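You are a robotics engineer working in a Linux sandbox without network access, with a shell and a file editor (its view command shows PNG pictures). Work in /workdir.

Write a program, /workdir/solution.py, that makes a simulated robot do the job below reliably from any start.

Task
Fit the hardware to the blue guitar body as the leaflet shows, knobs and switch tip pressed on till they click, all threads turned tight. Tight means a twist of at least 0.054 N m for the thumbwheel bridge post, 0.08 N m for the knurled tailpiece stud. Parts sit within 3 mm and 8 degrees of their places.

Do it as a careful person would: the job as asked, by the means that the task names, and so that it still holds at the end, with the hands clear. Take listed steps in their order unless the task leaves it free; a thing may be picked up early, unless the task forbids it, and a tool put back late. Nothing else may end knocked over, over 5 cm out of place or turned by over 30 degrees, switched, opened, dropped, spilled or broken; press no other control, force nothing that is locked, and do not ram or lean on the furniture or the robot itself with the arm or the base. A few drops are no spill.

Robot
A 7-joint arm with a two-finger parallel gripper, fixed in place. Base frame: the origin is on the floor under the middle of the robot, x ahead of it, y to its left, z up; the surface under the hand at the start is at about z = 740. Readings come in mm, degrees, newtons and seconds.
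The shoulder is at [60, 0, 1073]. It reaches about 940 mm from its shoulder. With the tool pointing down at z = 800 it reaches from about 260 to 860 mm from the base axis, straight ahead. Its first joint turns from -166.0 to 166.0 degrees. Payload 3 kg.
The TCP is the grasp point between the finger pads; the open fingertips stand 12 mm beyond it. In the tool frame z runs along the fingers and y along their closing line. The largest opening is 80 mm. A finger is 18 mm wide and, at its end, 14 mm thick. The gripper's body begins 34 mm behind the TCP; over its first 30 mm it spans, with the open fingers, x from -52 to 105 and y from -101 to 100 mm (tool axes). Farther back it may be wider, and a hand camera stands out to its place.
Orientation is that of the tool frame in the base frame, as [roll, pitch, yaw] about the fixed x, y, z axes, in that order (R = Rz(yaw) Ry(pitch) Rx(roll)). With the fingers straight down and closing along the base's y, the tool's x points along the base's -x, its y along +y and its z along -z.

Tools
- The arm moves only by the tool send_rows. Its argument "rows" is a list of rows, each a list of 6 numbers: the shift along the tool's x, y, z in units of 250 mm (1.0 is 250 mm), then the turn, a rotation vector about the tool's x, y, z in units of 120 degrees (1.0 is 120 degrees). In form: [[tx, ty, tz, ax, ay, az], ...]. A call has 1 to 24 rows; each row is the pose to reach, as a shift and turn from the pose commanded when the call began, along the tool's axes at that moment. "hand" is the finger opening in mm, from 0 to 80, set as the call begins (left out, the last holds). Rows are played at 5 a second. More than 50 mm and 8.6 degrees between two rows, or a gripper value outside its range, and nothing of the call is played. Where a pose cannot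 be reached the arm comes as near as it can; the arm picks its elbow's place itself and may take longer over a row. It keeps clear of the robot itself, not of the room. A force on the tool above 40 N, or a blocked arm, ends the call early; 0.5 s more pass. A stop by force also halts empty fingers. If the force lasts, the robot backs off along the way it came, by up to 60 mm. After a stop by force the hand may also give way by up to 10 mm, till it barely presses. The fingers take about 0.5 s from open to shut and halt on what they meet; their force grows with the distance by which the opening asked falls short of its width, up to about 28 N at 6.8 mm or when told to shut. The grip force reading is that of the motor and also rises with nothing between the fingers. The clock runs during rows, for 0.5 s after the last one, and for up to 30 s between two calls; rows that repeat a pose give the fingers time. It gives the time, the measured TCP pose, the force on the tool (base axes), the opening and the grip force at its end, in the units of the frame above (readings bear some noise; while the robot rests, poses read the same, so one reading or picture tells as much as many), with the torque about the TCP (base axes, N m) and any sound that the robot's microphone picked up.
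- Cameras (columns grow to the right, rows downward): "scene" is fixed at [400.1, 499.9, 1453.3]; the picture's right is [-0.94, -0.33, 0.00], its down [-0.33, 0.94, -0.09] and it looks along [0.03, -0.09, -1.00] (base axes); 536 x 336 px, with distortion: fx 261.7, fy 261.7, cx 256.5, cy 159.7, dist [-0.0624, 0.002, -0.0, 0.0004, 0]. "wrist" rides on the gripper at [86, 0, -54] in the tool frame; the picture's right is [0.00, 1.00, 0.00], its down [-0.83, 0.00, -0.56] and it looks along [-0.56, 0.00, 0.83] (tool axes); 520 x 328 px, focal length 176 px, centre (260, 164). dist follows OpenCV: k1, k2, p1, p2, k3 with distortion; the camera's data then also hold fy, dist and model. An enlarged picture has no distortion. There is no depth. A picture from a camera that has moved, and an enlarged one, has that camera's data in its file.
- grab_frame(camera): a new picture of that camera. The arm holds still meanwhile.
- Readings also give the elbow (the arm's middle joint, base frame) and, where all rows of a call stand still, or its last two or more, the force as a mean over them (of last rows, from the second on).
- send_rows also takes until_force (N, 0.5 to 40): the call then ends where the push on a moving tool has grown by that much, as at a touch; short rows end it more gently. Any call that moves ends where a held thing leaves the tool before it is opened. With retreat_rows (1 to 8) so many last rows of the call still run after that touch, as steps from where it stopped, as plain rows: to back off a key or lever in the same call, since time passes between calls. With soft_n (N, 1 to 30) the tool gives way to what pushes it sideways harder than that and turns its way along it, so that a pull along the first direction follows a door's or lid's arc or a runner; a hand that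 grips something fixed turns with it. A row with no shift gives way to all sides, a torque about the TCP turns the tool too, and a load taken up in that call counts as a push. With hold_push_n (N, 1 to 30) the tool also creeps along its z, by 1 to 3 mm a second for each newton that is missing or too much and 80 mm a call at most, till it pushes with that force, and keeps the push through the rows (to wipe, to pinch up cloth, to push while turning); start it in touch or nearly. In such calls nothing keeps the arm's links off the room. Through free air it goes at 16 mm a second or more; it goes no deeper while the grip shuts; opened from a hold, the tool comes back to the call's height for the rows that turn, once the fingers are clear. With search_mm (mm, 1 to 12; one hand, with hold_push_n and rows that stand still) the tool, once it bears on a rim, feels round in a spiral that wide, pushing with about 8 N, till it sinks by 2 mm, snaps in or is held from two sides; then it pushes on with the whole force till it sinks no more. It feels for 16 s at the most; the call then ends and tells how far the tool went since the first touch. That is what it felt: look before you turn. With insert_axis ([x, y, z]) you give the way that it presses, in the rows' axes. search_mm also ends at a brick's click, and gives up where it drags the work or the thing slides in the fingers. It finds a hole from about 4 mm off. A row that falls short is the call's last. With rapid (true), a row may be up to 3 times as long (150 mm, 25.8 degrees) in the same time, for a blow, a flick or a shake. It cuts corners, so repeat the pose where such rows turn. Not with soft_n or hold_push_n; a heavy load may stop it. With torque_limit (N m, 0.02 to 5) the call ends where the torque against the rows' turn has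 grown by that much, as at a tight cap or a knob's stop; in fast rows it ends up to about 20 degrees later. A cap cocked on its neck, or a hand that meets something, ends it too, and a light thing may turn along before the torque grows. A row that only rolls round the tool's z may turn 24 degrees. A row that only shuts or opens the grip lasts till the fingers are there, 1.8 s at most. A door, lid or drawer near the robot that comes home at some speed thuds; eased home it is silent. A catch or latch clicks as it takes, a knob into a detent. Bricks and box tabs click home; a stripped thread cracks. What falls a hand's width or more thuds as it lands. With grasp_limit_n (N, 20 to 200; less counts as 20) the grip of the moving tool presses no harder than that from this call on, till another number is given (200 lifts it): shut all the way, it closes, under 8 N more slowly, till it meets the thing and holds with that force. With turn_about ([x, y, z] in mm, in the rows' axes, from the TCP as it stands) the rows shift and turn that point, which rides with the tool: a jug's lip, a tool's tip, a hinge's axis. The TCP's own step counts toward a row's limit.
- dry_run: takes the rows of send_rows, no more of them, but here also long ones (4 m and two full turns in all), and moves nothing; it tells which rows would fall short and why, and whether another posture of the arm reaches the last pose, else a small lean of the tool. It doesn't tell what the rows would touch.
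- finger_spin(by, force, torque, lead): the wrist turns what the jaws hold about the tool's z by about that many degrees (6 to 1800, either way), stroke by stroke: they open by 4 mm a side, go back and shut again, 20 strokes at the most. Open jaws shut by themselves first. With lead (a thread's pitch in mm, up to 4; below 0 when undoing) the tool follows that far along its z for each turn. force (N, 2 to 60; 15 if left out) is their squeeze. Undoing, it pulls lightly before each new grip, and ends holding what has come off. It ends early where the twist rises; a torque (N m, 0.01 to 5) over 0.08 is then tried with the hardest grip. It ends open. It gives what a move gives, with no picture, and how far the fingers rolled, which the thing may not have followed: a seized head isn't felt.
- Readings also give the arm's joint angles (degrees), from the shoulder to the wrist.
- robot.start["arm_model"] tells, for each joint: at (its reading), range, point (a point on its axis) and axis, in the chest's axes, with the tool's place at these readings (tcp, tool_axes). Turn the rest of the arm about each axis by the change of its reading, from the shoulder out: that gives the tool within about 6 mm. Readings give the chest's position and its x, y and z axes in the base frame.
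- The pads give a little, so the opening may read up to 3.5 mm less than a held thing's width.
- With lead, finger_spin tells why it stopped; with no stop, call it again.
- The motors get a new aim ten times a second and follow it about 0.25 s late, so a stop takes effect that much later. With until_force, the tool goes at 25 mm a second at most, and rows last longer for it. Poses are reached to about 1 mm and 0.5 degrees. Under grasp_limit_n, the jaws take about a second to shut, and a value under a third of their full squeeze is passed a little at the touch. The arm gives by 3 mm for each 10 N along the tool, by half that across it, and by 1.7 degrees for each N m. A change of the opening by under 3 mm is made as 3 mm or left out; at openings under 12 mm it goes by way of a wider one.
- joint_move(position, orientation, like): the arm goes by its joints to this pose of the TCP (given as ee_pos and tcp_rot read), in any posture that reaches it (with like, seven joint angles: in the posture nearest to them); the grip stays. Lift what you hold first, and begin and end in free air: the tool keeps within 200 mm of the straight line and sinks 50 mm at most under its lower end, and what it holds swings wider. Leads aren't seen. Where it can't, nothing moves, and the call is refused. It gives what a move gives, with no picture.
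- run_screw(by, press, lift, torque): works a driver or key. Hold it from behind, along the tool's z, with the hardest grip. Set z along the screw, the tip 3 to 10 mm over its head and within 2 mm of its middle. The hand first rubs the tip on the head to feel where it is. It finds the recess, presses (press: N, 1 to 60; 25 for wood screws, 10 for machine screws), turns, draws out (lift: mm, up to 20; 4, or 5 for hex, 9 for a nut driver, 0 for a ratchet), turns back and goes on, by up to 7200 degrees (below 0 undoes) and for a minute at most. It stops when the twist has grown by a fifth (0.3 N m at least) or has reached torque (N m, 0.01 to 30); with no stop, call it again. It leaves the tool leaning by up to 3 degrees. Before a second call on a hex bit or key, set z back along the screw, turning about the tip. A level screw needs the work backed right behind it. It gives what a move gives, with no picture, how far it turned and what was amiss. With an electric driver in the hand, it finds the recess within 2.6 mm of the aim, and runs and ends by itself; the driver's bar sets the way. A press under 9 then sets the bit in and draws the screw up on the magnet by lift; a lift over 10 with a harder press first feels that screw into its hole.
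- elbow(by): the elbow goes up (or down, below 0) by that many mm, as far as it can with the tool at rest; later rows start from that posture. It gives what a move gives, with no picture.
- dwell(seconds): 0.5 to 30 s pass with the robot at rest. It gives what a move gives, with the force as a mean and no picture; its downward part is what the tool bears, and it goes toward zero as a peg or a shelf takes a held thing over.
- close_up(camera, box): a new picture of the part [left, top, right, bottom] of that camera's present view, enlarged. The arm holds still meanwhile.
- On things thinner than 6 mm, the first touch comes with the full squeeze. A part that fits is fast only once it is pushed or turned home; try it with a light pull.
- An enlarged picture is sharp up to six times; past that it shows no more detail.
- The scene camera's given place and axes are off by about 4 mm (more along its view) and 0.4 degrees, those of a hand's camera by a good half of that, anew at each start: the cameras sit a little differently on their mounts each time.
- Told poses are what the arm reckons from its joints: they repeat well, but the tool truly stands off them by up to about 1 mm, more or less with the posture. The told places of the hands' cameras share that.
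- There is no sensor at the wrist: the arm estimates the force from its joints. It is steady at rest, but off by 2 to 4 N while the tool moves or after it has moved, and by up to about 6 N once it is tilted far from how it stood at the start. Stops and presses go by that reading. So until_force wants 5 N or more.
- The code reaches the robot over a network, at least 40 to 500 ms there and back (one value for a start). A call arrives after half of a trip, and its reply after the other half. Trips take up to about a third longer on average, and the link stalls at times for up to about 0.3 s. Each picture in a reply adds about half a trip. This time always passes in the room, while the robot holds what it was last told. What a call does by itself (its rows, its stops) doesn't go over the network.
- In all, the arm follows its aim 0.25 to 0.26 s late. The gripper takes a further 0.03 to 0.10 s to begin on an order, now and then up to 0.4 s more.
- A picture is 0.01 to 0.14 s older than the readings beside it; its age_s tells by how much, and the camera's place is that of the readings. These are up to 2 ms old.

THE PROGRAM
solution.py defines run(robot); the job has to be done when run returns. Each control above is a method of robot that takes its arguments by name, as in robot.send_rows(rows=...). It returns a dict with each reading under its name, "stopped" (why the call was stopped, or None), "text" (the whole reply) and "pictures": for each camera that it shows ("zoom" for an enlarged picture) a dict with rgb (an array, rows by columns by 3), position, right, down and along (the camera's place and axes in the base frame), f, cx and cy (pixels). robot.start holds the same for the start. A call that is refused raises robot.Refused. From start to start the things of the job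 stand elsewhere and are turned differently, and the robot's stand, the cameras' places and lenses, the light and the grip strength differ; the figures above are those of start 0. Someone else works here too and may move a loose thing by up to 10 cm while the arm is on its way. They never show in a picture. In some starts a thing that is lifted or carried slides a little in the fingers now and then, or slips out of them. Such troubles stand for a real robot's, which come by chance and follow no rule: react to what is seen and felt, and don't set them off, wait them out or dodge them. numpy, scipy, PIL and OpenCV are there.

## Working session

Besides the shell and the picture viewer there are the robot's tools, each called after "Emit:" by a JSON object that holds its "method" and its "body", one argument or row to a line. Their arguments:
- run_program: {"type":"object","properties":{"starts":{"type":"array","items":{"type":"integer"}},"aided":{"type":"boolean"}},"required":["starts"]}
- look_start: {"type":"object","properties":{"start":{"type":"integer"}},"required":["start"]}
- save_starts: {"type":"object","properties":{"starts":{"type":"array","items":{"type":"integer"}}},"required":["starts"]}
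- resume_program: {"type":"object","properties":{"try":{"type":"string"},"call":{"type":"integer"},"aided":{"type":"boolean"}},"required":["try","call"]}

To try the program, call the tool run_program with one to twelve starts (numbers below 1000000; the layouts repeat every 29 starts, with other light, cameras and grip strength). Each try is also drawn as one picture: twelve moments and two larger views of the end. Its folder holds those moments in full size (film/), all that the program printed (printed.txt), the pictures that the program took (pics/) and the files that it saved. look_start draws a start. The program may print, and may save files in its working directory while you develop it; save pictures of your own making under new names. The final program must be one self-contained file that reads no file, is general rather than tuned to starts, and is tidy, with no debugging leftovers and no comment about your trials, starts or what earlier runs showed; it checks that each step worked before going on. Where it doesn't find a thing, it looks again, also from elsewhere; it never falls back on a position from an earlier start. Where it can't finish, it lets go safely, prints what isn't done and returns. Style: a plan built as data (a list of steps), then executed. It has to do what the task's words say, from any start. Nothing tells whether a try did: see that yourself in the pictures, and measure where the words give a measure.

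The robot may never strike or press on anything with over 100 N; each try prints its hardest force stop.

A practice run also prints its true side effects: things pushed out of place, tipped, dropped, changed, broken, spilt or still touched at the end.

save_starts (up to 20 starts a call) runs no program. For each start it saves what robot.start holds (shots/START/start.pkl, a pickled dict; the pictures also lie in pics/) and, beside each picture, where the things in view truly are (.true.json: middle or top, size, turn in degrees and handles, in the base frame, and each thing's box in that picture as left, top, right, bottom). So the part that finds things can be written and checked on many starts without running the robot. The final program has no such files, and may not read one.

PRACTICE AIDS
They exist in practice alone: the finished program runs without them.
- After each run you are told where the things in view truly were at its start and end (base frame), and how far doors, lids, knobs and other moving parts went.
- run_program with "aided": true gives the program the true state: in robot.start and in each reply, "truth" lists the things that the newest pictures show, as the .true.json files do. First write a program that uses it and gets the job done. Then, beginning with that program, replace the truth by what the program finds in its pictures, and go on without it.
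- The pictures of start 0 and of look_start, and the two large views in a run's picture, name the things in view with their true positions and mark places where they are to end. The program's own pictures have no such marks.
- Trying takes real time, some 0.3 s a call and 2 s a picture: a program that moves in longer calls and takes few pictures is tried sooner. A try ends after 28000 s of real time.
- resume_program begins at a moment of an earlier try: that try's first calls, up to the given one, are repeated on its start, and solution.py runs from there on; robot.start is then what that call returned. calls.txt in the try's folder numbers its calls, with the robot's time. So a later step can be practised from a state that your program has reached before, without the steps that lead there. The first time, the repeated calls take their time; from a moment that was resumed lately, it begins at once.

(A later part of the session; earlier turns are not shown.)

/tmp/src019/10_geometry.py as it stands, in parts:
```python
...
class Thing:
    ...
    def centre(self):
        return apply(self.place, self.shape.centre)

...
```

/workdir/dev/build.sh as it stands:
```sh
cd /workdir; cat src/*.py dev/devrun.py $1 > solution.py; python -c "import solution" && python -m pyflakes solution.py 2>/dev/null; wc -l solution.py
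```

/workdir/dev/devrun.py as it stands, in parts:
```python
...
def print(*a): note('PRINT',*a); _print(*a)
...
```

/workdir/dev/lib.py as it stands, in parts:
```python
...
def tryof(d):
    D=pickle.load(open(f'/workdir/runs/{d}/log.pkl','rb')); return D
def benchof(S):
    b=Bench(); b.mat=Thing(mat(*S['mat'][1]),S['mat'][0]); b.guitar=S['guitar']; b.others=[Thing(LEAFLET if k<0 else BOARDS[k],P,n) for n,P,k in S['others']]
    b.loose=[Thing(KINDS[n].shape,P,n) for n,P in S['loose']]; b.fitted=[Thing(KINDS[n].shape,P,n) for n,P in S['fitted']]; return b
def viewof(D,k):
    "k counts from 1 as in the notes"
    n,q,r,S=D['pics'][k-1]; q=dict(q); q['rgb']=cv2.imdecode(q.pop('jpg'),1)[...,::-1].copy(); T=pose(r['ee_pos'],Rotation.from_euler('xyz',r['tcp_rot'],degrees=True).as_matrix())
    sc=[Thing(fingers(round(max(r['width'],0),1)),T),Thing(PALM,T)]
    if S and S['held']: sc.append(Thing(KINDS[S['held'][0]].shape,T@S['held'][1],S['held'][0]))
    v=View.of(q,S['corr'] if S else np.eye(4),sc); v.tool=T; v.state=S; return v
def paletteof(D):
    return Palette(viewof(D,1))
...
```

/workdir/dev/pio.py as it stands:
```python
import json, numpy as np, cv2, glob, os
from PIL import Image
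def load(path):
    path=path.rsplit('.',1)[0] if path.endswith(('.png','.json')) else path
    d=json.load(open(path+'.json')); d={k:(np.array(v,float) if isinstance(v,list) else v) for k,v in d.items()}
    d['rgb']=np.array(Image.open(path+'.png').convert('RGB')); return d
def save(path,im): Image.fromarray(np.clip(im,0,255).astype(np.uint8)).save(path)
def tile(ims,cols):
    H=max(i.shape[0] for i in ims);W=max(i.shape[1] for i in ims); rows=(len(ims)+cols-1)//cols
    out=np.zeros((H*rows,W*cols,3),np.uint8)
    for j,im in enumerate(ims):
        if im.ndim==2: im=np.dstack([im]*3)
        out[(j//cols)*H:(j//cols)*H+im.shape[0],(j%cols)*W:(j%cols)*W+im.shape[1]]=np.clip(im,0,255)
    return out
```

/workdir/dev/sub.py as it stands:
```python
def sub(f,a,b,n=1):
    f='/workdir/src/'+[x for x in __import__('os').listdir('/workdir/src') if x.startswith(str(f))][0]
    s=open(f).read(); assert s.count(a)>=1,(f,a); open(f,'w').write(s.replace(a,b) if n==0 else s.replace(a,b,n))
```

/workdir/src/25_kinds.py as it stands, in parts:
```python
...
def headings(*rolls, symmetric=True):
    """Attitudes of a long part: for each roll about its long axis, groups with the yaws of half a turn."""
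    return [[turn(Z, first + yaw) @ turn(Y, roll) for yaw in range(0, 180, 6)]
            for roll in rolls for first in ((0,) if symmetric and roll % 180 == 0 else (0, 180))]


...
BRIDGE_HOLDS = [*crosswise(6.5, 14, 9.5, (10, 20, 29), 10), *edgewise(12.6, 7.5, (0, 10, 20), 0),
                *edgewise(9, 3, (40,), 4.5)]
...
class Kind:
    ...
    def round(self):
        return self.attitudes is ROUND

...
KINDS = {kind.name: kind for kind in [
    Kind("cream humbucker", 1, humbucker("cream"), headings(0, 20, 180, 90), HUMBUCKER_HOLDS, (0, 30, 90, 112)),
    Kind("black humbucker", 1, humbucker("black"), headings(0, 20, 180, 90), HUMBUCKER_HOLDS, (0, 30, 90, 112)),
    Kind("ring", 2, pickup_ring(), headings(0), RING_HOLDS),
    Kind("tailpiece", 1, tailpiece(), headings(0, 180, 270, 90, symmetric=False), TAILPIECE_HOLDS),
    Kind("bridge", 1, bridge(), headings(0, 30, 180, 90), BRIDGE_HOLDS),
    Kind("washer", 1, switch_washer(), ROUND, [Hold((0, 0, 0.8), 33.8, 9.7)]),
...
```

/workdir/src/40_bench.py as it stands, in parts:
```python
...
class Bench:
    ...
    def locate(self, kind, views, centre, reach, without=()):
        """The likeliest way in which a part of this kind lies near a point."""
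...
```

```bash
cd /workdir && cat src/60_eyes.py
```

```text
# ---------------------------------------------------------------------------
# Looking: at the bench, for the parts, at one part, and at a seat on the guitar.
# ---------------------------------------------------------------------------

UNDER_THE_TOP = Shape([(slab(rectangle(600, 400), -GUITAR_HEIGHT, -0.3), None)], spacing=200)


class Eyes:
    """Takes the hand camera to where it sees well, and keeps what is known of the bench up to date."""

    def __init__(self, arm, bench):
        self.arm, self.bench = arm, bench

    def get_bearings(self):
        """Finds the guitar and what stands round it, learns how the hand camera sits, and finds the parts."""
        self.find_bench()
        self.look_over()
        self.calibrate()
        self.survey()

    def find_bench(self):
        arm, start = self.arm, self.arm.tool
        above = Relief([], start[2, 3] - 80)
        for about in (None, 0, 35, -35, 70, -70):
            if about is None:
                pictures = [arm.robot.start["pictures"]["scene"]]
            else:
                tool = turn(Z, about) @ pose(start[:3, 3]) @ upright(heading(start[:3, 3]), 25)
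                joints = arm.posture(tool, above)
                if joints is None:
                    continue
                arm.swing_to(tool, joints)
                pictures = [arm.robot.grab_frame(camera=camera)["pictures"][camera] for camera in ("scene", "wrist")]
            for view in map(View.of, pictures):
                with contextlib.suppress(Trouble):
                    self.bench.mat = find_mat(view)
                    self.bench.find_guitar([view], Palette(view))
                    return
        raise Trouble("the guitar is nowhere to be seen")

    def look_over(self):
        """Takes the big things from pictures of the whole bench."""
        arm, bench = self.arm, self.bench
        frame = pose((*bench.guitar[:2, 3], TABLE), bench.mat.place[:3, :3])
        unseen = [] if bench.others else [Thing(LEAFLET, frame @ shift(y=200))]
        above = Relief([*bench.things()[1:], surroundings(bench.mat), *unseen], TABLE + 80)
        for eye in ((0, 0, 450), (0, -60, 540), (90, 30, 500)):
            with contextlib.suppress(Trouble):
                views = [arm.look_from(apply(frame, eye), apply(frame, box((20, 140, 0), 560, 260, 0)), above)]
                views += [arm.picture(apply(frame, box((x, 70, 0), 290, 200, 0))) for x in (-270, 270)]
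                return bench.find_furniture(views)
        raise Trouble("the things on the bench could not be made out")

    def calibrate(self):
        """Corrects the hand camera's place by how it sees the fingers, and the guitar from several sides."""
        arm, bench, relief = self.arm, self.bench, self.bench.airspace()
        sights = []
        for opening in (0, 30):
            arm.grip(opening)
            view = arm.picture(apply(arm.tool, box((0, 0, -3), 10, opening / 2 + 20, 17)))
            view.camera, view.screens, shape = arm.mount @ arm.correction, [], fingers(arm.width)
            if not sights:
                place = search(shape, [np.eye(4)], [EdgeMap(view, np.zeros(3), 0.5)], lattice((7, 7, 9), 0.4))
                view.camera = inverse(fit(shape, place, [view], give=(9, 9, 9, 0.01, 0.01, 0.01))) @ view.camera
                arm.correction = inverse(arm.mount) @ view.camera
            sights.append((view, Thing(shape, np.eye(4))))
        arm.grip(80)
        views = self.measure_guitar()
        for yaw in (0, 120, 240):
            tool = bench.guitar @ shift(-70, -30, 70) @ upright(yaw)
            joints = arm.posture(tool, relief, 12)
            if joints is not None:
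                arm.travel(tool, joints, relief)
                views.append(arm.picture(apply(bench.guitar, box((-70, -30, 0), 60, 70, 0))))
        top = Thing(GUITAR_TOP, bench.guitar)
        arm.correction = arm.correction @ fit_camera(sights + [(view, top) for view in views], top)
        bench.guitar, bench.top = top.place, top.place[2, 3]
        note("camera", arm.correction[:3, 3].round(2), rotation_vector(arm.correction).round(2), bench.guitar[:3, 3].round(1), [tuple(np.round(edge_support(t.shape, t.place, [v]))) for v, t in sights + [(view, top) for view in views]])

    def measure_guitar(self):
        """Measures where the guitar lies, and gives the views that show it."""
        bench, relief = self.bench, self.bench.airspace()
        views = [self.arm.look_from(apply(bench.guitar, (x, -20, 190)),
                                    apply(bench.guitar, box((x / 2 - 10, -20, 0), 130, 100, 0)), relief)
                 for x in (-90, 60)]
        marks, screens = self.marks()
        place = search(marks, [bench.guitar @ turn(Z, yaw) for yaw in range(-3, 4)],
                       [EdgeMap(view, bench.guitar[:3, 3], 1.5) for view in views], lattice((12, 12, 0), 1.0))
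        bench.move_guitar(fit(marks, place, views, (3, *REACHES), (9, 9, 9, 0.01, 0.01, 3), screens))
        note("measured", bench.guitar[:3, 3].round(1), np.round(edge_support(marks, bench.guitar, views, screens)))
        return views

    def marks(self, guide=None, without=None):
        """What is fast on the guitar, with a guiding part, as one shape; and the things that may hide some of it."""
        bench = self.bench
        fast = [part for part in bench.fitted if (KINDS[part.name].round or part.name == guide) and part is not without]
        solids, markings = [(solid.points, None) for solid in GUITAR_TOP.solids], list(GUITAR_TOP.markings)
        for part in (part.moved(inverse(bench.guitar)) for part in fast):
            solids += [(apply(part.place, solid.points), None) for solid in part.shape.solids]
            markings += [(apply(part.place, outline), normal, None) for outline, normal, _ in part.shape.markings]
        others = [part for part in bench.fitted + bench.loose if part not in fast]
        return Shape(solids, markings), [*others, Thing(UNDER_THE_TOP, bench.guitar @ shift(z=-4))]

    def scan(self, spots, height=300):
        """Looks down on each spot (in the mat's frame) for the parts that are missing."""
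        bench, relief, views = self.bench, self.bench.airspace(), []
        for k, (x, y) in enumerate(spots):
            eye, area = (x + (25 if k % 2 else -25), y - 20, height), box((x, y, 15), 0.53 * height, height / 3, 0)
            with contextlib.suppress(Unreachable):
                views.append(self.arm.look_from(apply(bench.mat.place, eye), apply(bench.mat.place, area), relief))
        for board in bench.others[1:]:
            if sum(view.inside(view.project(board.centre)[0], -100) for view in views) > 2:
                board.place = fit(board.shape, board.place, views, (6, 4, 3, 2, 1.5, 1), (9, 9, 3, 0.01, 0.01, 3),
                                  bench.loose)
                board.place[2, 3] = TABLE
        self.follow_up(bench.find_parts(views))

    def follow_up(self, doubts):
        """Goes to see whether parts that may lie somewhere are really there."""
        visited = []
        for part in doubts:
            if len(visited) < 5 and self.bench.lacks(part) and not any(
                    part.name == other.name and part.overlaps(other) for other in visited):
                visited.append(part)
                with contextlib.suppress(Unreachable):
                    if self.inspect(part) and self.bench.lacks(part):
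                        self.bench.loose.append(part)

    def columns(self, xs, count=5):
        """Spots in lines from the mat's front edge to its back and on from there to the front."""
        front = self.bench.mat.shape.corners[:, 1].min() + 25
        return [(x, front + 100 * k) for n, x in enumerate(xs) for k in range(count)[::1 if n % 2 else -1]]

    def survey(self):
        """Finds the loose parts afresh, round the boards."""
        bench = self.bench
        before, bench.loose = bench.loose, []
        self.scan(self.columns([apply(inverse(bench.mat.place), board.centre)[0] for board in bench.others[1:]]))
        self.follow_up(before)
        if any(bench.missing(kind) > 0 for kind in KINDS.values()):
            self.sweep()

    def sweep(self):
        """Looks all over the mat for the parts that are missing."""
        half = self.bench.mat.shape.corners[:, 0].max()
        self.scan(self.columns(np.linspace(-half + 140, half - 140, 5), 6))

    def start_afresh(self):
        self.arm.grip(80)
        self.look_over()
        self.measure_guitar()
        self.survey()

    def seek(self, kind, near=None):
        """Looks for a lost part: where it was last, then all over the mat."""
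        bench = self.bench
        count = bench.missing(kind)
        self.arm.grip(80)
        if near is not None:
            x, y, _ = apply(inverse(bench.mat.place), near)
            self.scan([(x, y + offset) for offset in (-75, 0, 75)], 280)
        if bench.missing(kind) >= count:
            self.sweep()

    def two_views(self, part, turned, spread, margin=12):
        """Close pictures of a part from its two sides, with the hand turned by about an angle from how it stands."""
        arm, centre, relief = self.arm, part.centre, self.bench.airspace()
        yaw = heading(arm.tool[:3, 1]) + 90 + turned + heading(centre) - heading(arm.tool[:3, 3])
        around = self.bench.relief([part])
        marks = centre + (apply(part.place, part.shape.at[::len(part.shape.at) // 12]) - centre) * (1, 1, 0)
        marks[:, 2] = np.maximum(marks[:, 2], around.under(marks))
        options = []
        for change, pitch in itertools.product(range(-180, 180, 15), (0, 20, 40)):
            eyes = centre + apply(turn(Z, yaw + change), [(35 - 1.2 * pitch, side, 135) for side in (spread, -spread)])
            tools = [arm.with_eye(eye, upright(yaw + change, pitch)) for eye in eyes]
            hidden = 1 - np.mean([around.in_sight(marks, eye) for eye in eyes])
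            lengthwise = 0 if KINDS[part.name].round else abs(tools[0][:3, 1] @ part.place[:3, 1])
            options.append((abs(change) / 90 + pitch / 10 + 5 * hidden + 2 * lengthwise, tools))
        for _, tools in sorted(options, key=lambda option: option[0]):
            joints = arm.posture(tools[0], relief, 12)
            other = None if joints is None else arm.kinematics.solve(tools[1], joints)
            if other is not None and arm.clear(relief, other, 12):
                points = np.vstack([box(corner, margin, margin, 8) for corner in part.corners[::3]])
                arm.travel(tools[0], joints, relief)
                first = arm.picture(points)
                arm.slide(tools[1], 40)
                return [first, arm.picture(points)]
        raise Unreachable(f"the camera cannot get near the {part.name}")

    def inspect(self, part):
        """Measures how a loose part lies, and tells whether it is there at all."""
        kind, views = KINDS[part.name], []
        reach = max(8, 0.25 * kind.shape.radius)
        for turned, spread in ((0, 70), (90, 55)):
            views += self.two_views(part, turned, spread)
            sighting = self.bench.locate(kind, views, part.centre, (reach, reach, 10), [part])
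            note("inspect", part.name, sighting and (sighting.part.centre.round(1), round(tilt_of(sighting.part.place)), np.round([sighting.area, sighting.edges, sighting.merit], 2)))
            if sighting is None or sighting.merit < 0.2:
                return False
            if sighting.merit > 0.85:
                break
        part.place = sighting.part.place
        return sighting.sure

    def glance(self, part):
        """Takes a last look at a part that the fingers are over, and tells whether it is still there."""
        view = self.arm.picture(np.vstack([box(corner, 5, 5, 3) for corner in part.corners[::3]]))
        screens = self.bench.screens(part.centre, part.shape.radius, [part])
        give = (2, 2, 0.1, 0.2, 0.2, 0.01 if KINDS[part.name].round else 1)
        place = fit(part.shape, part.place, [view], REACHES[1:], give, screens)
        borne, whole = edge_support(part.shape, place, [view], screens)
        note("glance", (place - part.place)[:3, 3].round(1), round(borne), round(whole))
        if borne > 0.3 * whole and whole > 0.3 * KINDS[part.name].length:
            part.place = place
        return borne > 0.2 * whole or whole < 0.3 * KINDS[part.name].length

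    def check_grip(self):
        """Measures how the held part sits between the fingers."""
        arm, held = self.arm, self.arm.held
        view = arm.picture(np.vstack([box(corner, 5, 5, 5) for corner in arm.load.corners[::3]]))
        view.camera, view.screens = arm.mount @ arm.correction, [Thing(fingers(round(arm.width, 1)), np.eye(4))]
        give, edges = (1.0, 0.2, 0.4, 0.3, 3, 0.3), [EdgeMap(view, held.centre, 0.6)]
        turned = [nudge(held.place, np.array([0, 0, 0, 0, angle, 0]), 8 * Z) for angle in range(-24, 25, 3)]
        fall = np.arange(-3, 10, 0.4)[:, None] * unit(arm.tool[2, :3] * (-1, 0, -1))
        options = []
        for start, favour in ((held.place, 1.15), (search(held.shape, turned, edges, fall), 1.0)):
            place = fit(held.shape, start, [view], REACHES[1:], give)
            borne, whole = edge_support(held.shape, place, [view])
            options.append((favour * borne - 0.2 * whole, borne / max(whole, 1), place))
        _, share, place = max(options, key=lambda option: option[0])
        note("grip", (apply(place, held.shape.centre) - held.centre).round(1), rotation_vector(place @ inverse(held.place)).round(1), [round(o[1], 2) for o in options])
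        if share > 0.25:
            held.place = place
        return share > 0.25

    def register(self, views, spot, guide=None, without=None):
        """Sets the guitar's place by how its marks show round a spot of its top, if enough of them are in view."""
        bench = self.bench
        marks, screens = self.marks(guide, without)
        start = shift(z=bench.top - bench.guitar[2, 3]) @ bench.guitar
        for _ in range(2):
            place = fit(marks, start, views, give=(3, 3, 0.25, 0.01, 0.01, 0.3), screens=screens)
            borne, whole = edge_support(marks, place, views, screens)
            note("register", (apply(inverse(bench.guitar) @ place, spot) - spot).round(2), round(borne), round(whole))
            if whole < 40:
                return None
            if borne > 0.25 * whole:
                return bench.move_guitar(place)
            edges = [EdgeMap(view, apply(start, spot), 1.0) for view in views]
            start = search(marks, [start], edges, lattice((12, 12, 0), 0.7))
        raise Trouble("the guitar is not where it was")

    def confirm(self, part, turned):
        """Measures a part that should be on its seat, and tells whether it shows there."""
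        bench = self.bench
        seat = inverse(bench.guitar) @ part.place
        views = self.two_views(part, turned, 60, 45)
        with contextlib.suppress(Trouble):
            self.register(views, seat[:3, 3], without=part)
        part.place = bench.guitar @ seat
        screens = [*bench.screens(part.centre, part.shape.radius, [part]), Thing(UNDER_THE_TOP, bench.guitar)]
        edges = [EdgeMap(view, part.centre, 0.6) for view in views]
        give, options = (3, 3, 3, 2, 2, 0.01 if KINDS[part.name].round else 3), []
        for start in (part.place, search(part.shape, [part.place], edges, lattice((2, 2, 6), 0.5))):
            place = fit(part.shape, start, views, REACHES[1:], give, screens)
            options.append((*edge_support(part.shape, place, views, screens), place))
        borne, whole, part.place = max(options, key=lambda option: option[0] - 0.3 * option[1])
        note("confirm", part.name, ((inverse(bench.guitar) @ part.place)[:3, 3] - seat[:3, 3]).round(1), rotation_vector(inverse(bench.guitar @ seat) @ part.place).round(1), round(borne), round(whole))
        return borne > 0.3 * whole
```

View /tmp/o.png

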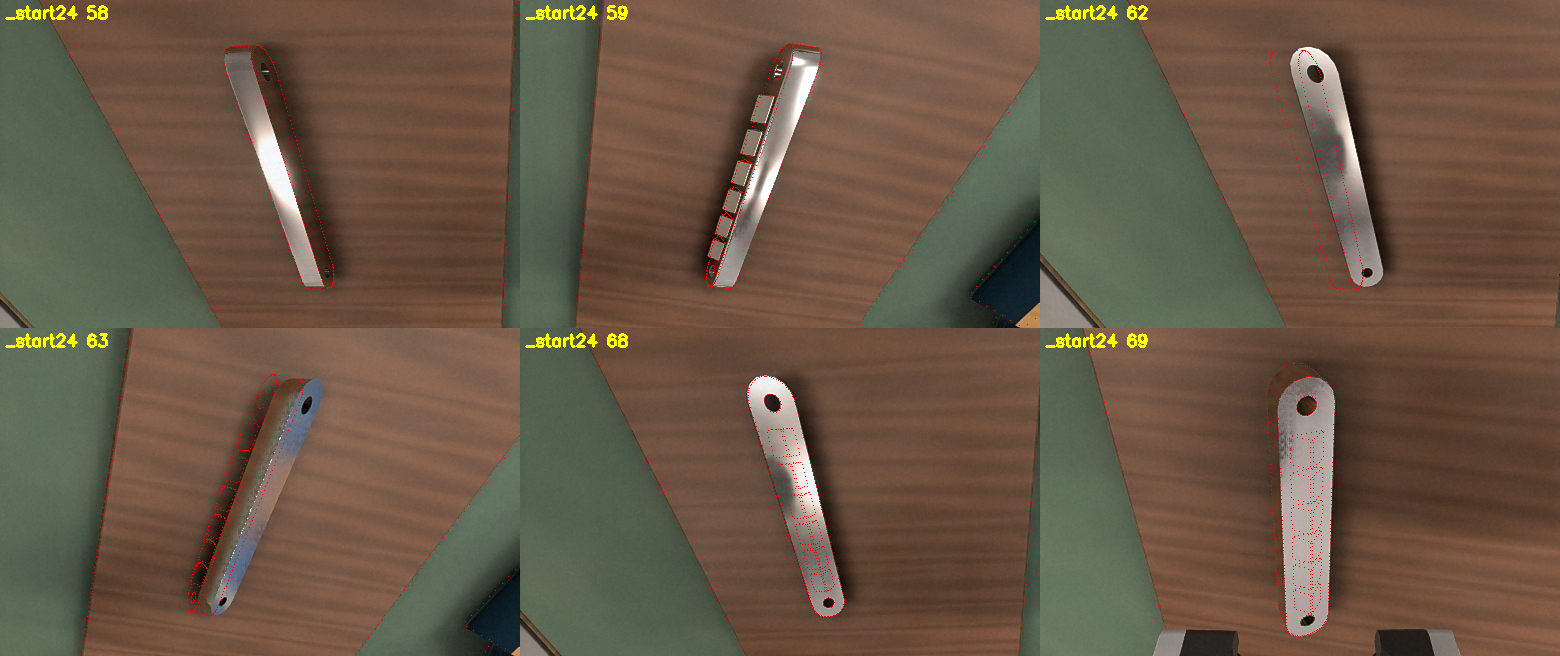

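```bash
cd /workdir && cat src/40_bench.py
```

```text
# ---------------------------------------------------------------------------
# The bench as a map of heights, to keep the arm clear of what stands there.
# ---------------------------------------------------------------------------

class Relief:
    """The height of the highest thing over each square millimetre, kept in tenths of a millimetre."""

    ORIGIN, SIZE = np.array([-450, -1050]), np.array([1500, 2100])

    def __init__(self, things, floor):
        self.widened = {0: np.full(self.SIZE, 10 * floor, np.int16)}
        for thing in things:
            for solid in thing.shape.solids:
                self.add(solid, thing.place)

    def cells(self, points):
        return tuple(np.clip(points[..., k] - (self.ORIGIN[k] - 0.5), 0, self.SIZE[k] - 1).astype(int) for k in (0, 1))

    def add(self, solid, place):
        corners = apply(place, solid.points)
        x, y = (np.arange(cells.min(), cells.max() + 1) for cells in self.cells(corners))
        patch = self.widened[0][x[0]:x[-1] + 1, y[0]:y[-1] + 1]
        outline = cv2.convexHull(np.int32(np.round(corners[:, :2] - self.ORIGIN) - (x[0], y[0])))
        covered = cv2.fillConvexPoly(np.zeros(patch.shape[::-1], np.uint8), outline, 1).T
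        x, y = np.ix_(x + self.ORIGIN[0], y + self.ORIGIN[1])
        top = corners[:, 2].max()
        for plane in solid.planes @ inverse(place):
            if 0.15 < plane[2] < 0.99999:
                top = np.minimum(top, (-plane[3] - plane[0] * x - plane[1] * y) / plane[2])
        np.maximum(patch, np.round(10 * top), out=patch, where=covered > 0, casting="unsafe")

    def under(self, points, margin=0):
        """The greatest height within a margin round each point."""
        if margin not in self.widened:
            form = cv2.MORPH_ELLIPSE if margin < 6 else cv2.MORPH_RECT
            self.widened[margin] = cv2.dilate(self.widened[0], cv2.getStructuringElement(form, (2 * margin + 1,) * 2))
        return self.widened[margin][self.cells(points)] / 10

    def gap(self, points, margin=0):
        """How high the lowest of the points (last axis but one) is over the map."""
        return (points[..., 2] - self.under(points, margin)).min(-1)

    def in_sight(self, points, eye):
        steps = np.arange(4, 200, 3.0)[:, None] * unit(eye - points)[:, None]
        return self.gap(points[:, None] + steps) > 0


def surroundings(mat, parts=()):
    """Room to keep out of, beside and behind the mat. It leaves out the places of parts that lie beside the mat."""
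    width, depth = np.ptp(mat.shape.solids[0].points, axis=0)[:2]
    blocks = [slab(rectangle(width + 1200, 600, y=depth / 2 + 320), 0, 900)]
    for side in (-1, 1):
        out = max([0] + [side * apply(inverse(mat.place), part.centre)[0] for part in parts])
        for edge, height in ((max(width / 2 + 60, out + 40), 30), (max(width / 2 + 140, out + 85), 150)):
            blocks.append(slab(rectangle(600, depth + 100, x=side * (edge + 300)), 0, height))
    return Thing(Shape([(block, None) for block in blocks], spacing=200), mat.place)


# ---------------------------------------------------------------------------
# What is known of the things on the bench.
# ---------------------------------------------------------------------------

TABLE = 740.0
GUITAR_BODY, GUITAR_TOP, LEAFLET = guitar_body(), guitar_top(), leaflet()
BOARDS = bridge_board(), pickup_board()
FLAT, FLAT_PART = (20, 20, 0.01, 0.01, 0.01, 5), (8, 8, 5, 0.01, 0.01, 10)


def find_mat(view):
    """The green mat that the guitar lies on. Its y axis points away from the robot."""
    spots = view.on_level(np.indices(view.size).T, TABLE)[..., :2].astype(np.float32)
    green, blue = greenish(view.smooth), view.smooth[..., 2] > 1.3 * view.smooth[..., 0] + 5
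    green = ndimage.binary_opening(green & (np.linalg.norm(spots, axis=2) < 1300), iterations=2)
    blue = ndimage.binary_opening(blue, iterations=2)
    labels, _ = ndimage.label(ndimage.binary_dilation(green | blue, iterations=3))
    if not green.any():
        raise Trouble("the mat is not in view")
    spots = spots[green & (labels == np.bincount(labels[green]).argmax())]
    centre, sides, yaw = cv2.minAreaRect(spots)
    axes = [turn(Z, yaw + 90 * (sides[1] > sides[0]) + change) for change in np.arange(-5, 5, 0.25)]
    axes = min(axes, key=lambda frame: np.ptp(spots @ frame[:2, 0]))
    axes = axes @ turn(Z, 180 * (axes[:2, 1] @ centre < 0))
    low, high = np.percentile(spots @ axes[:2, :2], (0.02, 99.98), axis=0)
    return Thing(mat(*(high - low - 12)), axes @ shift(*(low + high) / 2, TABLE))


def find_flat(shape, name, start, yaws, views, palette, known):
    """Finds a big thing that stands flat somewhere on the mat."""
    place, attitudes = start, [pose(axes=start[:3, :3]) @ turn(Z, yaw) for yaw in yaws]
    for reach, step in ((500, 7), (70, 4), (20, 3)):
        centre = apply(place, shape.centre)
        frame = box(centre * (1, 1, 0) + TABLE * Z, reach + 1.5 * shape.radius, reach + 1.5 * shape.radius, 0)
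        maps = [ColourMap(view, palette, known, frame, 1 / step) for view in views]
        area, place = likeliest(by_colour(maps, shape), shape, attitudes, centre + lattice((reach, reach, 0), step))
    if area < 15000:
        raise Trouble(f"the {name} is not in view")
    return Thing(shape, fit(shape, place, views, (8, 5, 3, 2), FLAT), name)


@dataclass(eq=False)
class Sighting:
    """A part as the pictures have it, and how well they bear it out."""

    part: Thing
    area: float
    edges: float
    merit: float

    @property
    def sure(self):
        return self.merit > 0.4 and self.edges > (0.3 if self.area > 0.12 else 0.5)


class Bench:
    """The mat, the guitar's place, the leaflet and the boards (others), and the loose and the fitted parts."""

    def __init__(self):
        self.palette = self.mat = self.guitar = None
        self.top = TABLE + GUITAR_HEIGHT
        self.others, self.loose, self.fitted = [], [], []

    def move_guitar(self, place):
        for part in self.fitted:
            part.place = place @ inverse(self.guitar) @ part.place
        self.guitar = place

    def remove(self, part):
        self.loose = [other for other in self.loose if other is not part]
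        self.fitted = [other for other in self.fitted if other is not part]

    def things(self, without=()):
        guitar = [Thing(shape, self.guitar, "guitar") for shape in (GUITAR_BODY, GUITAR_TOP) if self.guitar is not None]
        return [thing for thing in [self.mat, *guitar, *self.others, *self.fitted, *self.loose] if thing not in without]

    def relief(self, without=(), floor=TABLE):
        return Relief([*self.things(without)[1:], surroundings(self.mat, self.loose)], floor)

    def airspace(self):
        """The relief to travel over, which allows for parts that are not where they were."""
        return self.relief(floor=TABLE + 37)

    def find_guitar(self, views, palette):
        start = self.mat.place @ shift(z=GUITAR_HEIGHT)
        body = find_flat(GUITAR_BODY, "guitar", start, range(0, 360, 6), views, palette, [self.mat])
        self.move_guitar(body.place)

    def find_furniture(self, views):
        """Takes the mat, the guitar, the leaflet and the boards from pictures of the whole bench."""
        self.palette, self.mat, self.others = Palette(views[0]), find_mat(views[0]), []
        self.find_guitar(views, self.palette)
        for shape, name in ((LEAFLET, "leaflet"), (BOARDS[1], "board"), (BOARDS[1], "board")):
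            self.others.append(
                find_flat(shape, name, self.mat.place, range(-21, 22, 3), views, self.palette, self.things()))
        self.others[1:] = max(([Thing(shape, board.place, board.name) for shape, board in zip(shapes, self.others[1:])]
                               for shapes in (BOARDS, BOARDS[::-1])),
                              key=lambda boards: sum(edge_support(b.shape, b.place, views, slack=2)[0] for b in boards))

    def screens(self, centre, radius, without=()):
        """The things that may hide some of a part of this size."""
        return [thing for thing in self.things(without)[1:] if thing.corners[:, 2].max() > centre[2]
                and np.linalg.norm(thing.corners[:, :2] - centre[:2], axis=1).min() < radius + 45]

    def locate(self, kind, views, centre, reach, without=()):
        """The likeliest way in which a part of this kind lies near a point."""
        shape, scale = kind.shape, float(np.clip(25 / kind.shape.radius, 0.7, 1.5))
        views = [view for view in views if view.inside(view.project(centre)[0], 0)]
        if not views:
            return None
        known, frame = self.things(without), box(centre, *np.add(reach, shape.radius + 5))
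        maps = [ColourMap(view, self.palette, known, frame, scale) for view in views]
        screens = self.screens(centre, shape.radius, without)
        ground, colours = Relief(known[1:], TABLE), by_colour(maps, shape)
        edge_maps = [EdgeMap(view, centre, 0.8) for view in views]

        def score(attitude, centres):
            place = pose(centres.mean(0)) @ attitude @ pose(-shape.centre)
            edges = sum(edge_map.scores(shape, place, centres - centres.mean(0)) for edge_map in edge_maps)
            return colours(attitude, centres) / kind.area + 1.5 * edges / len(views) / kind.length

        def sighting(start, give, favour=0.0):
            place = fit(shape, start, views, give=give, screens=screens)
            area = colours(pose(axes=place[:3, :3]), apply(place, [shape.centre]))[0] / kind.area
            borne, whole = edge_support(shape, place, views, screens)
            astray = np.clip(abs(ground.gap(apply(place, shape.at))) - 2, 0, 6)
            merit = area + (2.0 * borne - 0.6 * whole) / len(views) / kind.length - 0.05 * astray + favour
            return Sighting(Thing(shape, place, kind.name), area, borne / max(whole, 1), merit)

        centres = centre + lattice(reach, 1.4 / scale)
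        rough = [likeliest(colours, shape, group, centres) for group in kind.attitudes]
        if max(area for area, _ in rough) < 0.05 * kind.area:
            return None
        rough = [improve(score, shape, place, [Z], [0] if kind.round else [3, 2]) for _, place in rough]
        sightings = [sighting(place, FLAT_PART, 0.08) for _, place in rough if tilt_of(place) < 1]
        axes, stray = ((X, Y), 0) if kind.round else ((X, Z, Y), 15)
        for _, place in [rough[0], *sorted(rough[1:], key=lambda pair: -pair[0])[:3]]:
            place = improve(score, shape, place, axes, (13, 8, 4), stray)[1]
            rarity = 0 if kind.round else np.interp(tilt_of(place), (0, 30, 100, 180), (0, 0.06, 0.08, 0.3))
            sightings.append(sighting(place, (8, 8, 5, 10, 10, 10), -rarity))
        return max(sightings, key=lambda sighting: sighting.merit)

    def missing(self, kind):
        return kind.count - sum(part.name == kind.name for part in self.loose + self.fitted)

    def lacks(self, part):
        """Whether a part of this kind is missing, and no other one is known to be in this one's place."""
        return self.missing(KINDS[part.name]) > 0 and not any(map(part.overlaps, self.loose + self.fitted))

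    def find_parts(self, views):
        """Looks in the views for the parts whose places are not known, big ones first. Gives its doubtful finds."""
        width, depth = np.ptp(self.mat.shape.corners, axis=0)[:2]
        spots = apply(self.mat.place, lattice((width / 2, depth / 2, 0), 2.0))
        spots[:, 2] = Relief(self.things(self.loose + self.fitted)[1:], TABLE).under(spots)
        spots = spots[spots[:, 2] < TABLE + GUITAR_HEIGHT + 3]
        frames = [spots[view.inside(view.project(spots)[0])] for view in views]
        doubts = []
        for batch, upright_only in itertools.product(BATCHES, (True, False)):
            kinds, sightings = [kind for kind in batch if self.missing(kind) > 0], []
            maps = [ColourMap(view, self.palette, self.things(), frame, 1.0 if batch[0].round else 0.5)
                    for view, frame in zip(views, frames) if kinds and len(frame) > 100]
            for kind in kinds:
                shape, centres = kind.shape, spots + kind.shape.centre[2] * Z
                if kind.round and not upright_only:
                    material = shape.solids[0].material
                    scores = mean_over_views(colours.blobs(material, shape.radius, centres) for colours in maps)
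                else:
                    attitudes = kind.attitudes[0 if upright_only else -1]
                    scores = np.max([by_colour(maps, shape)(attitude, centres) for attitude in attitudes], 0)
                reach = max(8, 0.35 * shape.radius)
                extra, share = (1, 0.5) if upright_only else (4, 0.25)
                seeds = [spot for spot in peaks(scores, centres, self.missing(kind) + extra, 2 * reach)
                         if scores[spot] > share * scores.max()]
                sightings += [self.locate(kind, views, centres[spot], (reach, reach, 10)) for spot in seeds]
            for sighting in sorted(filter(None, sightings), key=lambda sighting: -sighting.merit):
                if sighting.sure and (sighting.merit > 0.9 or not upright_only) and self.lacks(sighting.part):
                    self.loose.append(sighting.part)
                    note("found", sighting.part.name, sighting.part.centre.round(), round(tilt_of(sighting.part.place)), round(sighting.merit, 2))
                elif sighting.merit > 0.1:
                    doubts.append(sighting)
        return [sighting.part for sighting in sorted(doubts, key=lambda sighting: -sighting.merit)]
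```

```bash
cd /workdir && cat dev/lib.py dev/loc.sh dev/t_loc.py dev/t_locrep.py | cut -c1-260
```

```text
import sys, glob, pickle, time
def note(*a): pass
sys.path.insert(0,'/workdir/dev')
from pio import *
for _f in sorted(glob.glob('/workdir/src/*.py')):
    exec(compile(open(_f).read(),_f,'exec'))
def draw(view, items, zoom=1, color=(255,0,0)):
    im=cv2.resize(view.rgb,None,fx=zoom,fy=zoom,interpolation=cv2.INTER_CUBIC) if zoom!=1 else view.rgb.copy()
    for shape,place in items:
        c,px,n,s=view.outline(shape,place)
        for p in px:
            q=np.round((p+.5)*zoom-.5).astype(int); cv2.circle(im,tuple(int(v) for v in q),1 if zoom>1 else 0,color,-1)
    return im
def ortho(view, frame, xr, yr, res):
    xs=np.arange(xr[0],xr[1],1/res); ys=np.arange(yr[1],yr[0],-1/res)
    G=np.dstack([*np.meshgrid(xs,ys),np.zeros((len(ys),len(xs)))])
    px,_=view.project(apply(frame,G))
    return cv2.remap(view.rgb,px.astype(np.float32),None,cv2.INTER_CUBIC), view.inside(px)
def loadlog(d):
    D=pickle.load(open(glob.glob(f'/workdir/runs/{d}*/log.pkl')[0],'rb'))
    for t,q,r in D['pics']: q['rgb']=cv2.imdecode(q.pop('jpg'),1)
    return D
RUN={s:('013' if s in(0,6) else '014')+'_start%d/'%s for s in (0,1,2,3,5,6,8,9,10,13,15,16,18,19)}
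def loadrun(s):
    D=pickle.load(open(f'/workdir/runs/{RUN[s]}log.pkl','rb')); D['views']=[]
    for t,q,r in D['pics']:
        q['rgb']=cv2.imdecode(q.pop('jpg'),1); T=pose(r['ee_pos'],Rotation.from_euler('xyz',r['tcp_rot'],degrees=True).as_matrix())
        D['views'].append((t,View.of(q,D['corr'],[Thing(fingers(round(max(r['width'],0),1)),T),Thing(PALM,T)])))
    b=[t for t in D['things'] if t['name']=='BODY'][0]; D['B']=pose([*b['centre'][:2],784])@turn(Z,b['yaw'])@shift(0,3)
    D['get']=lambda *k:[v for t,v in D['views'] if isinstance(t,str) and t in k]
    P=[(t[1],v) for t,v in D['views'] if not isinstance(t,str)]; D['parts']=[(P[i][0],[P[i][1],P[i+1][1]]) for i in range(0,len(P),2)]
    return D
KN={'hbC':'cream humbucker','hbB':'black humbucker','ring':'ring','tail':'tailpiece','bridge':'bridge','wash':'washer','kG':'gold knob','kB':'black knob','stud':'stud','post':'post','tip':'tip'}
def loadbench(s,D):
    F=pickle.load(open('/workdir/dev/furn.pkl','rb'))[s]; b=Bench(); b.palette=Palette(D['get']('over')[0]); b.mat=Thing(mat(*F[1]),F[0]); b.guitar=F[2]
    b.others=[Thing(LEAFLET if k<0 else BOARDS[k],P,n) for P,n,k in F[3]]
    return b
def truths(D):
    return [t for t,_ in D['parts']]
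def cmp(part,T):
    c=[(np.linalg.norm(part.centre-t['centre']),t) for t in T if KN[t['name']]==part.name]
    if not c: return 999,None
    return min(c,key=lambda x:x[0])
def tryof(d):
    D=pickle.load(open(f'/workdir/runs/{d}/log.pkl','rb')); return D
def benchof(S):
    b=Bench(); b.mat=Thing(mat(*S['mat'][1]),S['mat'][0]); b.guitar=S['guitar']; b.others=[Thing(LEAFLET if k<0 else BOARDS[k],P,n) for n,P,k in S['others']]
    b.loose=[Thing(KINDS[n].shape,P,n) for n,P in S['loose']]; b.fitted=[Thing(KINDS[n].shape,P,n) for n,P in S['fitted']]; return b
def viewof(D,k):
    "k counts from 1 as in the notes"
    n,q,r,S=D['pics'][k-1]; q=dict(q); q['rgb']=cv2.imdecode(q.pop('jpg'),1)[...,::-1].copy(); T=pose(r['ee_pos'],Rotation.from_euler('xyz',r['tcp_rot'],degrees=True).as_matrix())
    sc=[Thing(fingers(round(max(r['width'],0),1)),T),Thing(PALM,T)]
    if S and S['held']: sc.append(Thing(KINDS[S['held'][0]].shape,T@S['held'][1],S['held'][0]))
    v=View.of(q,S['corr'] if S else np.eye(4),sc); v.tool=T; v.state=S; return v
def paletteof(D):
    return Palette(viewof(D,1))
class FakeRobot:
    def __init__(s,start): s.start=start
def armat(run,call=None,D=None):
    "an Arm standing as after that call of the run"
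    import re
    st=pickle.load(open('/workdir/shots/0/start.pkl','rb')); D=D or tryof(run); st={**D['start'],'pictures':st['pictures']}; arm=Arm(FakeRobot(st))
    if call:
        l=open(f'/workdir/runs/{run}/mycalls.txt').read().split('\n')[call-1]; m=re.search(r"\} (\[[^]]*\]) (\[[^]]*\]) F\S+ \S+ \S+ w(\S+) q(\[[^]]*\])",l)
        arm.reading={**st,'ee_pos':eval(m[1]),'tcp_rot':eval(m[2]),'width':float(m[3]),'joint angles':eval(m[4]),'t':float(l.split()[1][1:])}
    return arm
export OMP_NUM_THREADS=1; python dev/t_loc.py 0 1 2 3 5 6 8 & python dev/t_loc.py 9 10 13 15 16 18 19; wait; python dev/t_locrep.py
exec(open('/workdir/dev/lib.py').read())
cv2.setNumThreads(1)
rng=np.random.default_rng(0); only=os.environ.get('K','').split(',')
for s in map(int,sys.argv[1:]):
    D=loadrun(s); b=loadbench(s,D); R=[]; t0=time.time()
    b.loose=[Thing(KINDS[n].shape,P,n) for n,P in pickle.load(open(f'/tmp/loose{s}.pkl','rb'))]
    b.loose=[p for p in b.loose if p.name=='tip' or cmp(p,truths(D))[0]<12]
    for t,P in D['parts']:
        if only!=[''] and t['name'] not in only: continue
        k=KINDS[KN[t['name']]]; c=np.array(t['centre'])
        g=b.locate(k,P,c+rng.uniform(-3,3,3),(7,7,9),[p for p in b.loose if p.name==k.name and np.linalg.norm(p.centre-c)<14])
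        R.append((t,g and (g.part.place,g.part.centre-c,g.area,g.edges,g.merit)))
    pickle.dump((R,time.time()-t0),open(f'/tmp/loc{s}.pkl','wb'))
exec(open('/workdir/dev/lib.py').read())
from collections import defaultdict
E=defaultdict(list); ims=[]; T=0
for s in RUN:
    R,dt=pickle.load(open(f'/tmp/loc{s}.pkl','rb')); T+=dt; D=None
    bias=np.median([g[1] for t,g in R if g] or [[0,0,0]],0)
    for i,(t,g) in enumerate(R):
        if g: e=g[1]-bias; dtilt=tilt_of(g[0])-t['tilt']; dy=0 if KINDS[KN[t['name']]].round else (heading(g[0][:3,0])-t['yaw']+90)%180-90
        if not g or np.linalg.norm(e)>2 or abs(dtilt)>5:
            print(s,t['name'],'tilt',round(t['tilt']),*(['got %.0f'%tilt_of(g[0]),e.round(1),'a%.2f e%.2f m%.2f'%g[2:]] if g else ['none']))
            D=D or loadrun(s); V=[P for u,P in D['parts'] if u==t][0]
            im=np.hstack([cv2.resize(draw(v,[(KINDS[KN[t['name']]].shape,g[0])] if g else [],2),(310,196),interpolation=cv2.INTER_AREA) for v in V]); cv2.putText(im,f"{s} {t['name']}",(3,14),0,.5,(255,255,0)); ims.append(im)
        else: E[t['name']].append([*e,dtilt,*g[2:]])
for n,e in E.items(): e=np.array(e); print('%-7s'%n,len(e),'sd',e[:,:4].std(0).round(1),'mean z,tilt',e[:,2:4].mean(0).round(1),'min aem',e[:,4:].min(0).round(2))
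print('time',round(T),'bad',len(ims))
if ims: save('/tmp/o.png',tile(ims[:21],3))
```

```bash
cd /workdir && cat > /tmp/t1.py <<'EOF'
exec(open('/workdir/dev/lib.py').read())
D=tryof('027_start24'); pal=paletteof(D)
k=KINDS['bridge']
def rl(p): return round(np.degrees(np.arctan2(-p[2,0],p[2,2])))
for pics in ((61,62),(61,62,63,64),(65,66),(67,68)):
    V=[viewof(D,i) for i in pics]; b=benchof(V[0].state); b.palette=pal; p=[q for q in b.loose if q.name=='bridge'][0]
    for att in ((0,30,180,90),(0,30,151,90),(0,151)):
        k.attitudes=headings(*att)
        g=b.locate(k,V,p.centre,(11,11,10),[p]); print(pics,att,rl(g.part.place),g.part.centre.round(1),np.round([g.area,g.edges,g.merit],2))
EOF
OMP_NUM_THREADS=1 python /tmp/t1.py; grep inspect runs/025_start24/notes.txt | sed -n 8,14p
```

```text
(61, 62) (0, 30, 180, 90) 29 [762.5 123.3 758.5] [0.4  0.45 0.64]
(61, 62) (0, 30, 151, 90) 29 [762.5 123.3 758.5] [0.4  0.45 0.64]
(61, 62) (0, 151) 29 [762.5 123.3 758.5] [0.4  0.45 0.64]
(61, 62, 63, 64) (0, 30, 180, 90) 30 [762.5 123.3 758.6] [0.38 0.43 0.58]
(61, 62, 63, 64) (0, 30, 151, 90) 151 [763.7 122.1 755.4] [0.42 0.77 0.59]
(61, 62, 63, 64) (0, 151) 151 [763.7 122.1 755.4] [0.42 0.77 0.59]
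(65, 66) (0, 30, 180, 90) 31 [762.6 123.3 758.6] [0.37 0.42 0.56]
(65, 66) (0, 30, 151, 90) 31 [762.6 123.3 758.6] [0.37 0.42 0.56]
(65, 66) (0, 151) 31 [762.6 123.3 758.6] [0.37 0.42 0.56]
(67, 68) (0, 30, 180, 90) -151 [763.8 122.2 755.3] [0.52 0.79 0.67]
(67, 68) (0, 30, 151, 90) 153 [763.6 122.3 755.4] [0.52 0.8  0.7 ]
(67, 68) (0, 151) 153 [763.6 122.3 755.4] [0.52 0.8  0.7 ]
#299 p62 t447 inspect bridge ([755.1 125.9 758.8] 29 [0.48 0.47 0.75])
#306 p64 t458 inspect bridge ([753.4 125.4 755.5] 151 [0.52 0.73 0.65])
#321 p66 t489 inspect bridge ([753.1 125.1 755.1] 151 [0.56 0.83 0.76])
#328 p68 t500 inspect bridge ([753 125.3 755.1] 151 [0.57 0.78 0.69])
#343 p70 t531 inspect bridge ([752.9 125.6 755] 151 [0.57 0.88 0.81])
#350 p72 t539 inspect bridge ([752.9 125.6 755.1] 151 [0.57 0.86 0.76])
#365 p74 t569 inspect bridge ([752.6 125.2 755] 151 [0.57 0.87 0.81])
```

```bash
cd /workdir && python - <<'EOF'
exec(open('/workdir/dev/sub.py').read())
sub(40,"(0, 30, 100, 180), (0, 0.06, 0.08, 0.3))","(0, 30, 155, 180), (0, 0.06, 0.1, 0.3))")
sub(25,"headings(0, 30, 180, 90), BRIDGE_HOLDS","headings(0, 30, 151, 90), BRIDGE_HOLDS")
EOF
sed -i 's/for att in .*/for att in ((0,30,151,90),):/' /tmp/t1.py; OMP_NUM_THREADS=1 python /tmp/t1.py; K=bridge,tail,hbC,hbB sh dev/loc.sh
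```

```text
(61, 62) (0, 30, 151, 90) 151 [763.7 122.1 755.4] [0.44 0.79 0.74]
(61, 62, 63, 64) (0, 30, 151, 90) 151 [763.7 122.1 755.4] [0.42 0.77 0.71]
(65, 66) (0, 30, 151, 90) 150 [763.9 122.  755.5] [0.41 0.73 0.66]
(67, 68) (0, 30, 151, 90) 153 [763.6 122.3 755.4] [0.52 0.8  0.82]
3 bridge tilt 18 got 23 [-0.9 -0.  -0.3] a0.64 e0.60 m1.11
18 tail tilt 8 got 22 [-0.5  0.5 -1.5] a0.78 e0.49 m0.96
hbC     14 sd [0.4 0.3 0.4 0.4] mean z,tilt [ 0.2 -0.2] min aem [0.79 0.48 1.18]
hbB     14 sd [0.5 0.4 0.2 0.2] mean z,tilt [0.4 0.1] min aem [0.73 0.51 1.16]
tail    13 sd [0.4 0.3 0.4 1. ] mean z,tilt [-0.4  0.1] min aem [0.61 0.41 0.78]
bridge  13 sd [0.4 0.4 0.4 1. ] mean z,tilt [-0.3  0.3] min aem [0.54 0.44 0.96]
time 130 bad 2
```

```bash
cd /workdir && sh dev/build.sh dev/exp8.py
```

```text
2669 solution.py
```

Emit:
{"method": "run_program", "body": {
  "starts": [24]
}}

```text
start 24: the program ran to its end; ended at 388 s after 262 calls; force stops 0; side effects: none; picture: runs/028_start24/film.png
truly, at the start (base frame, mm): blue guitar body middle [533.0, 376.0, 771.0], turned -46.0 degrees; cream humbucker middle [712.0, 169.0, 763.0], turned -43.0 degrees; pickup ring middle [790.0, 226.0, 752.0], turned -45.0 degrees; black humbucker middle [735.0, 38.0, 763.0], turned -152.0 degrees; pickup ring middle [876.0, 182.0, 753.0], turned -14.0 degrees; guitar bridge middle [435.0, 638.0, 747.0], turned 145.0 degrees; gold tailpiece middle [290.0, 614.0, 761.0], turned 165.0 degrees; switch washer middle [661.0, 88.0, 758.0], turned -45.0 degrees; thumbwheel bridge post middle [319.0, 529.0, 752.0], turned -130.0 degrees; knurled tailpiece stud middle [260.0, 510.0, 761.0], turned 28.0 degrees; thumbwheel bridge post middle [392.0,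 676.0, 761.0], turned -163.0 degrees; knurled tailpiece stud middle [164.0, 601.0, 761.0], turned 144.0 degrees; gold volume knob middle [215.0, 556.0, 756.0], turned 83.0 degrees; black tone knob middle [126.0, 562.0, 751.0], turned 156.0 degrees; gold volume knob middle [212.0, 619.0, 756.0], turned 132.0 degrees; black tone knob middle [292.0, 740.0, 753.0], turned -142.0 degrees
truly, at the end (base frame, mm): blue guitar body middle [533.0, 376.0, 771.0], turned -46.0 degrees; cream humbucker middle [596.0, 313.0, 780.0], turned -47.0 degrees; pickup ring middle [532.0, 382.0, 787.0], turned -46.0 degrees; black humbucker middle [532.0, 382.0, 780.0], turned -46.0 degrees; pickup ring middle [597.0, 313.0, 787.0], turned 133.0 degrees; guitar bridge middle [445.0, 669.0, 747.0], turned 165.0 degrees; gold tailpiece middle [290.0, 614.0, 761.0], turned 165.0 degrees; switch washer middle [661.0, 88.0, 758.0], turned -45.0 degrees; thumbwheel bridge post middle [319.0, 529.0, 752.0], turned -130.0 degrees; knurled tailpiece stud middle [260.0, 510.0, 761.0], turned 28.0 degrees; thumbwheel bridge post middle [392.0, 676.0, 761.0], turned -163.0 degrees; knurled tailpiece stud middle [164.0, 601.0, 761.0], turned 144.0 degrees; gold volume knob middle [215.0, 556.0, 756.0], turned 83.0 degrees; black tone knob middle [126.0, 562.0, 751.0], turned 156.0 degrees; gold volume knob middle [212.0, 619.0, 756.0], turned 132.0 degrees; black tone knob middle [292.0, 740.0, 753.0], turned -142.0 degrees
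.slide(first.tool)
    ~~~~~~~~~~^^^^^^^^^^^^
  File "solution.py", line 1326, in slide
    self.follow(self.line(self.tool, target, stride), **options)
    ~~~~~~~~~~~^^^^^^^^^^^^^^^^^^^^^^^^^^^^^^^^^^^^^^^^^^^^^^^^^
  File "solution.py", line 1321, in follow
    if self.call("send_rows", rows=rows, **options)["stopped"]:
       ~~~~~~~~~^^^^^^^^^^^^^^^^^^^^^^^^^^^^^^^^^^^
  File "solution.py", line 1304, in call
    raise Dropped(lost)
<run_path>.Dropped: the bridge slipped out of the fingers
```

```bash
cd /workdir && grep -h 'TRIAL\|CRASH\|FETCH\|wander\|PRINT' runs/028*/notes.txt | cut -c1-140 | head -40
```

```text
#262 p55 t388 CRASH Traceback (most recent call last):
```

```bash
cd /workdir && grep -v '^ ' runs/028*/notes.txt | tail -6 | cut -c1-200; tail -10 runs/028*/mycalls.txt | cut -c1-220
```

```text
#252 p54 t371 pick bridge 89 w 9 (-4.5 40 4.5) 23 cost 1.6 tool [0.01 -0.01 -1] held [-0 -1 -0] [40 4.5 7.5] park 90
#257 p55 t379 glance [-0.1 0.3 0] 260 408
#262 p55 t388 CRASH Traceback (most recent call last):
<run_path>.Dropped: the bridge slipped out of the fingers

#262 p55 t388 END cpu 78 rss 311
#253 t375.6 cpu2.5 joint_move {} [455.6, 674.0, 830.6] [-179.6, -0.3, -124.9] F[-0.7, 0.4, 0.7] w55.0 q[59, 62, 1, 56, -2, 62, 5]  
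#254 t377.3 cpu0.0 send_rows {'rows': 2} [457.3, 672.0, 798.5] [-179.1, -0.9, -125.0] F[-0.5, -0.2, 0.8] w55.0 q[59, 66, 1, 54, -2, 61, 5]  
#255 t378.3 cpu0.0 send_rows {'rows': 1, 'hand': 23.0} [457.2, 672.0, 798.6] [-179.1, -0.8, -125.0] F[-0.7, -0.1, 0.9] w23.0 q[59, 66, 1, 54, -2, 61, 5]  
#256 t379.4 cpu0.0 dwell {'seconds': 0.5} [457.2, 672.0, 798.5] [-179.1, -0.8, -125.0] F[-0.6, -0.1, 0.8] w23.0 q[59, 66, 1, 54, -2, 61, 5]  
#257 t379.4 cpu0.0 close_up {} [457.2, 672.0, 798.5] [-179.1, -0.8, -125.0] F[-0.6, -0.1, 0.8] w23.0 q[59, 66, 1, 54, -2, 61, 5]  
#258 t380.4 cpu0.0 send_rows {'rows': 1} [455.9, 673.1, 787.5] [-179.1, -0.3, -124.4] F[-0.9, -0.1, 0.6] w23.0 q[59, 67, 1, 54, -2, 59, 5]  
#259 t383.8 cpu0.0 send_rows {'rows': 14, 'until_force': 6} [456.2, 672.7, 754.2] [-179.6, -0.4, -125.0] F[-0.8, -1.1, 0.4] w23.0 q[59, 71, 1, 51, -2, 58, 5]  
#260 t384.8 cpu0.0 send_rows {'rows': 1, 'hand': 0.0} [456.1, 672.5, 753.9] [-179.6, -0.4, -124.9] F[-0.7, -1.1, 0.4] w8.9 q[59, 71, 1, 51, -2, 58, 5]  
#261 t387.0 cpu0.0 send_rows {'rows': 8, 'until_force': 14} [456.6, 673.2, 783.5] [-179.6, -0.4, -125.0] F[0.4, 0.1, -0.3] w8.4 q[59, 67, 1, 54, -2, 60, 5]  
#262 t388.1 cpu0.1 send_rows {'rows': 3} [456.4, 673.4, 863.5] [-179.6, -0.2, -125.0] F[-0.2, 0.0, 1.5] w0.0 q[59, 59, 2, 57, -2, 64, 5]  stopped in row 3: the held thing left the tool; the commanded pose is now the meas
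```

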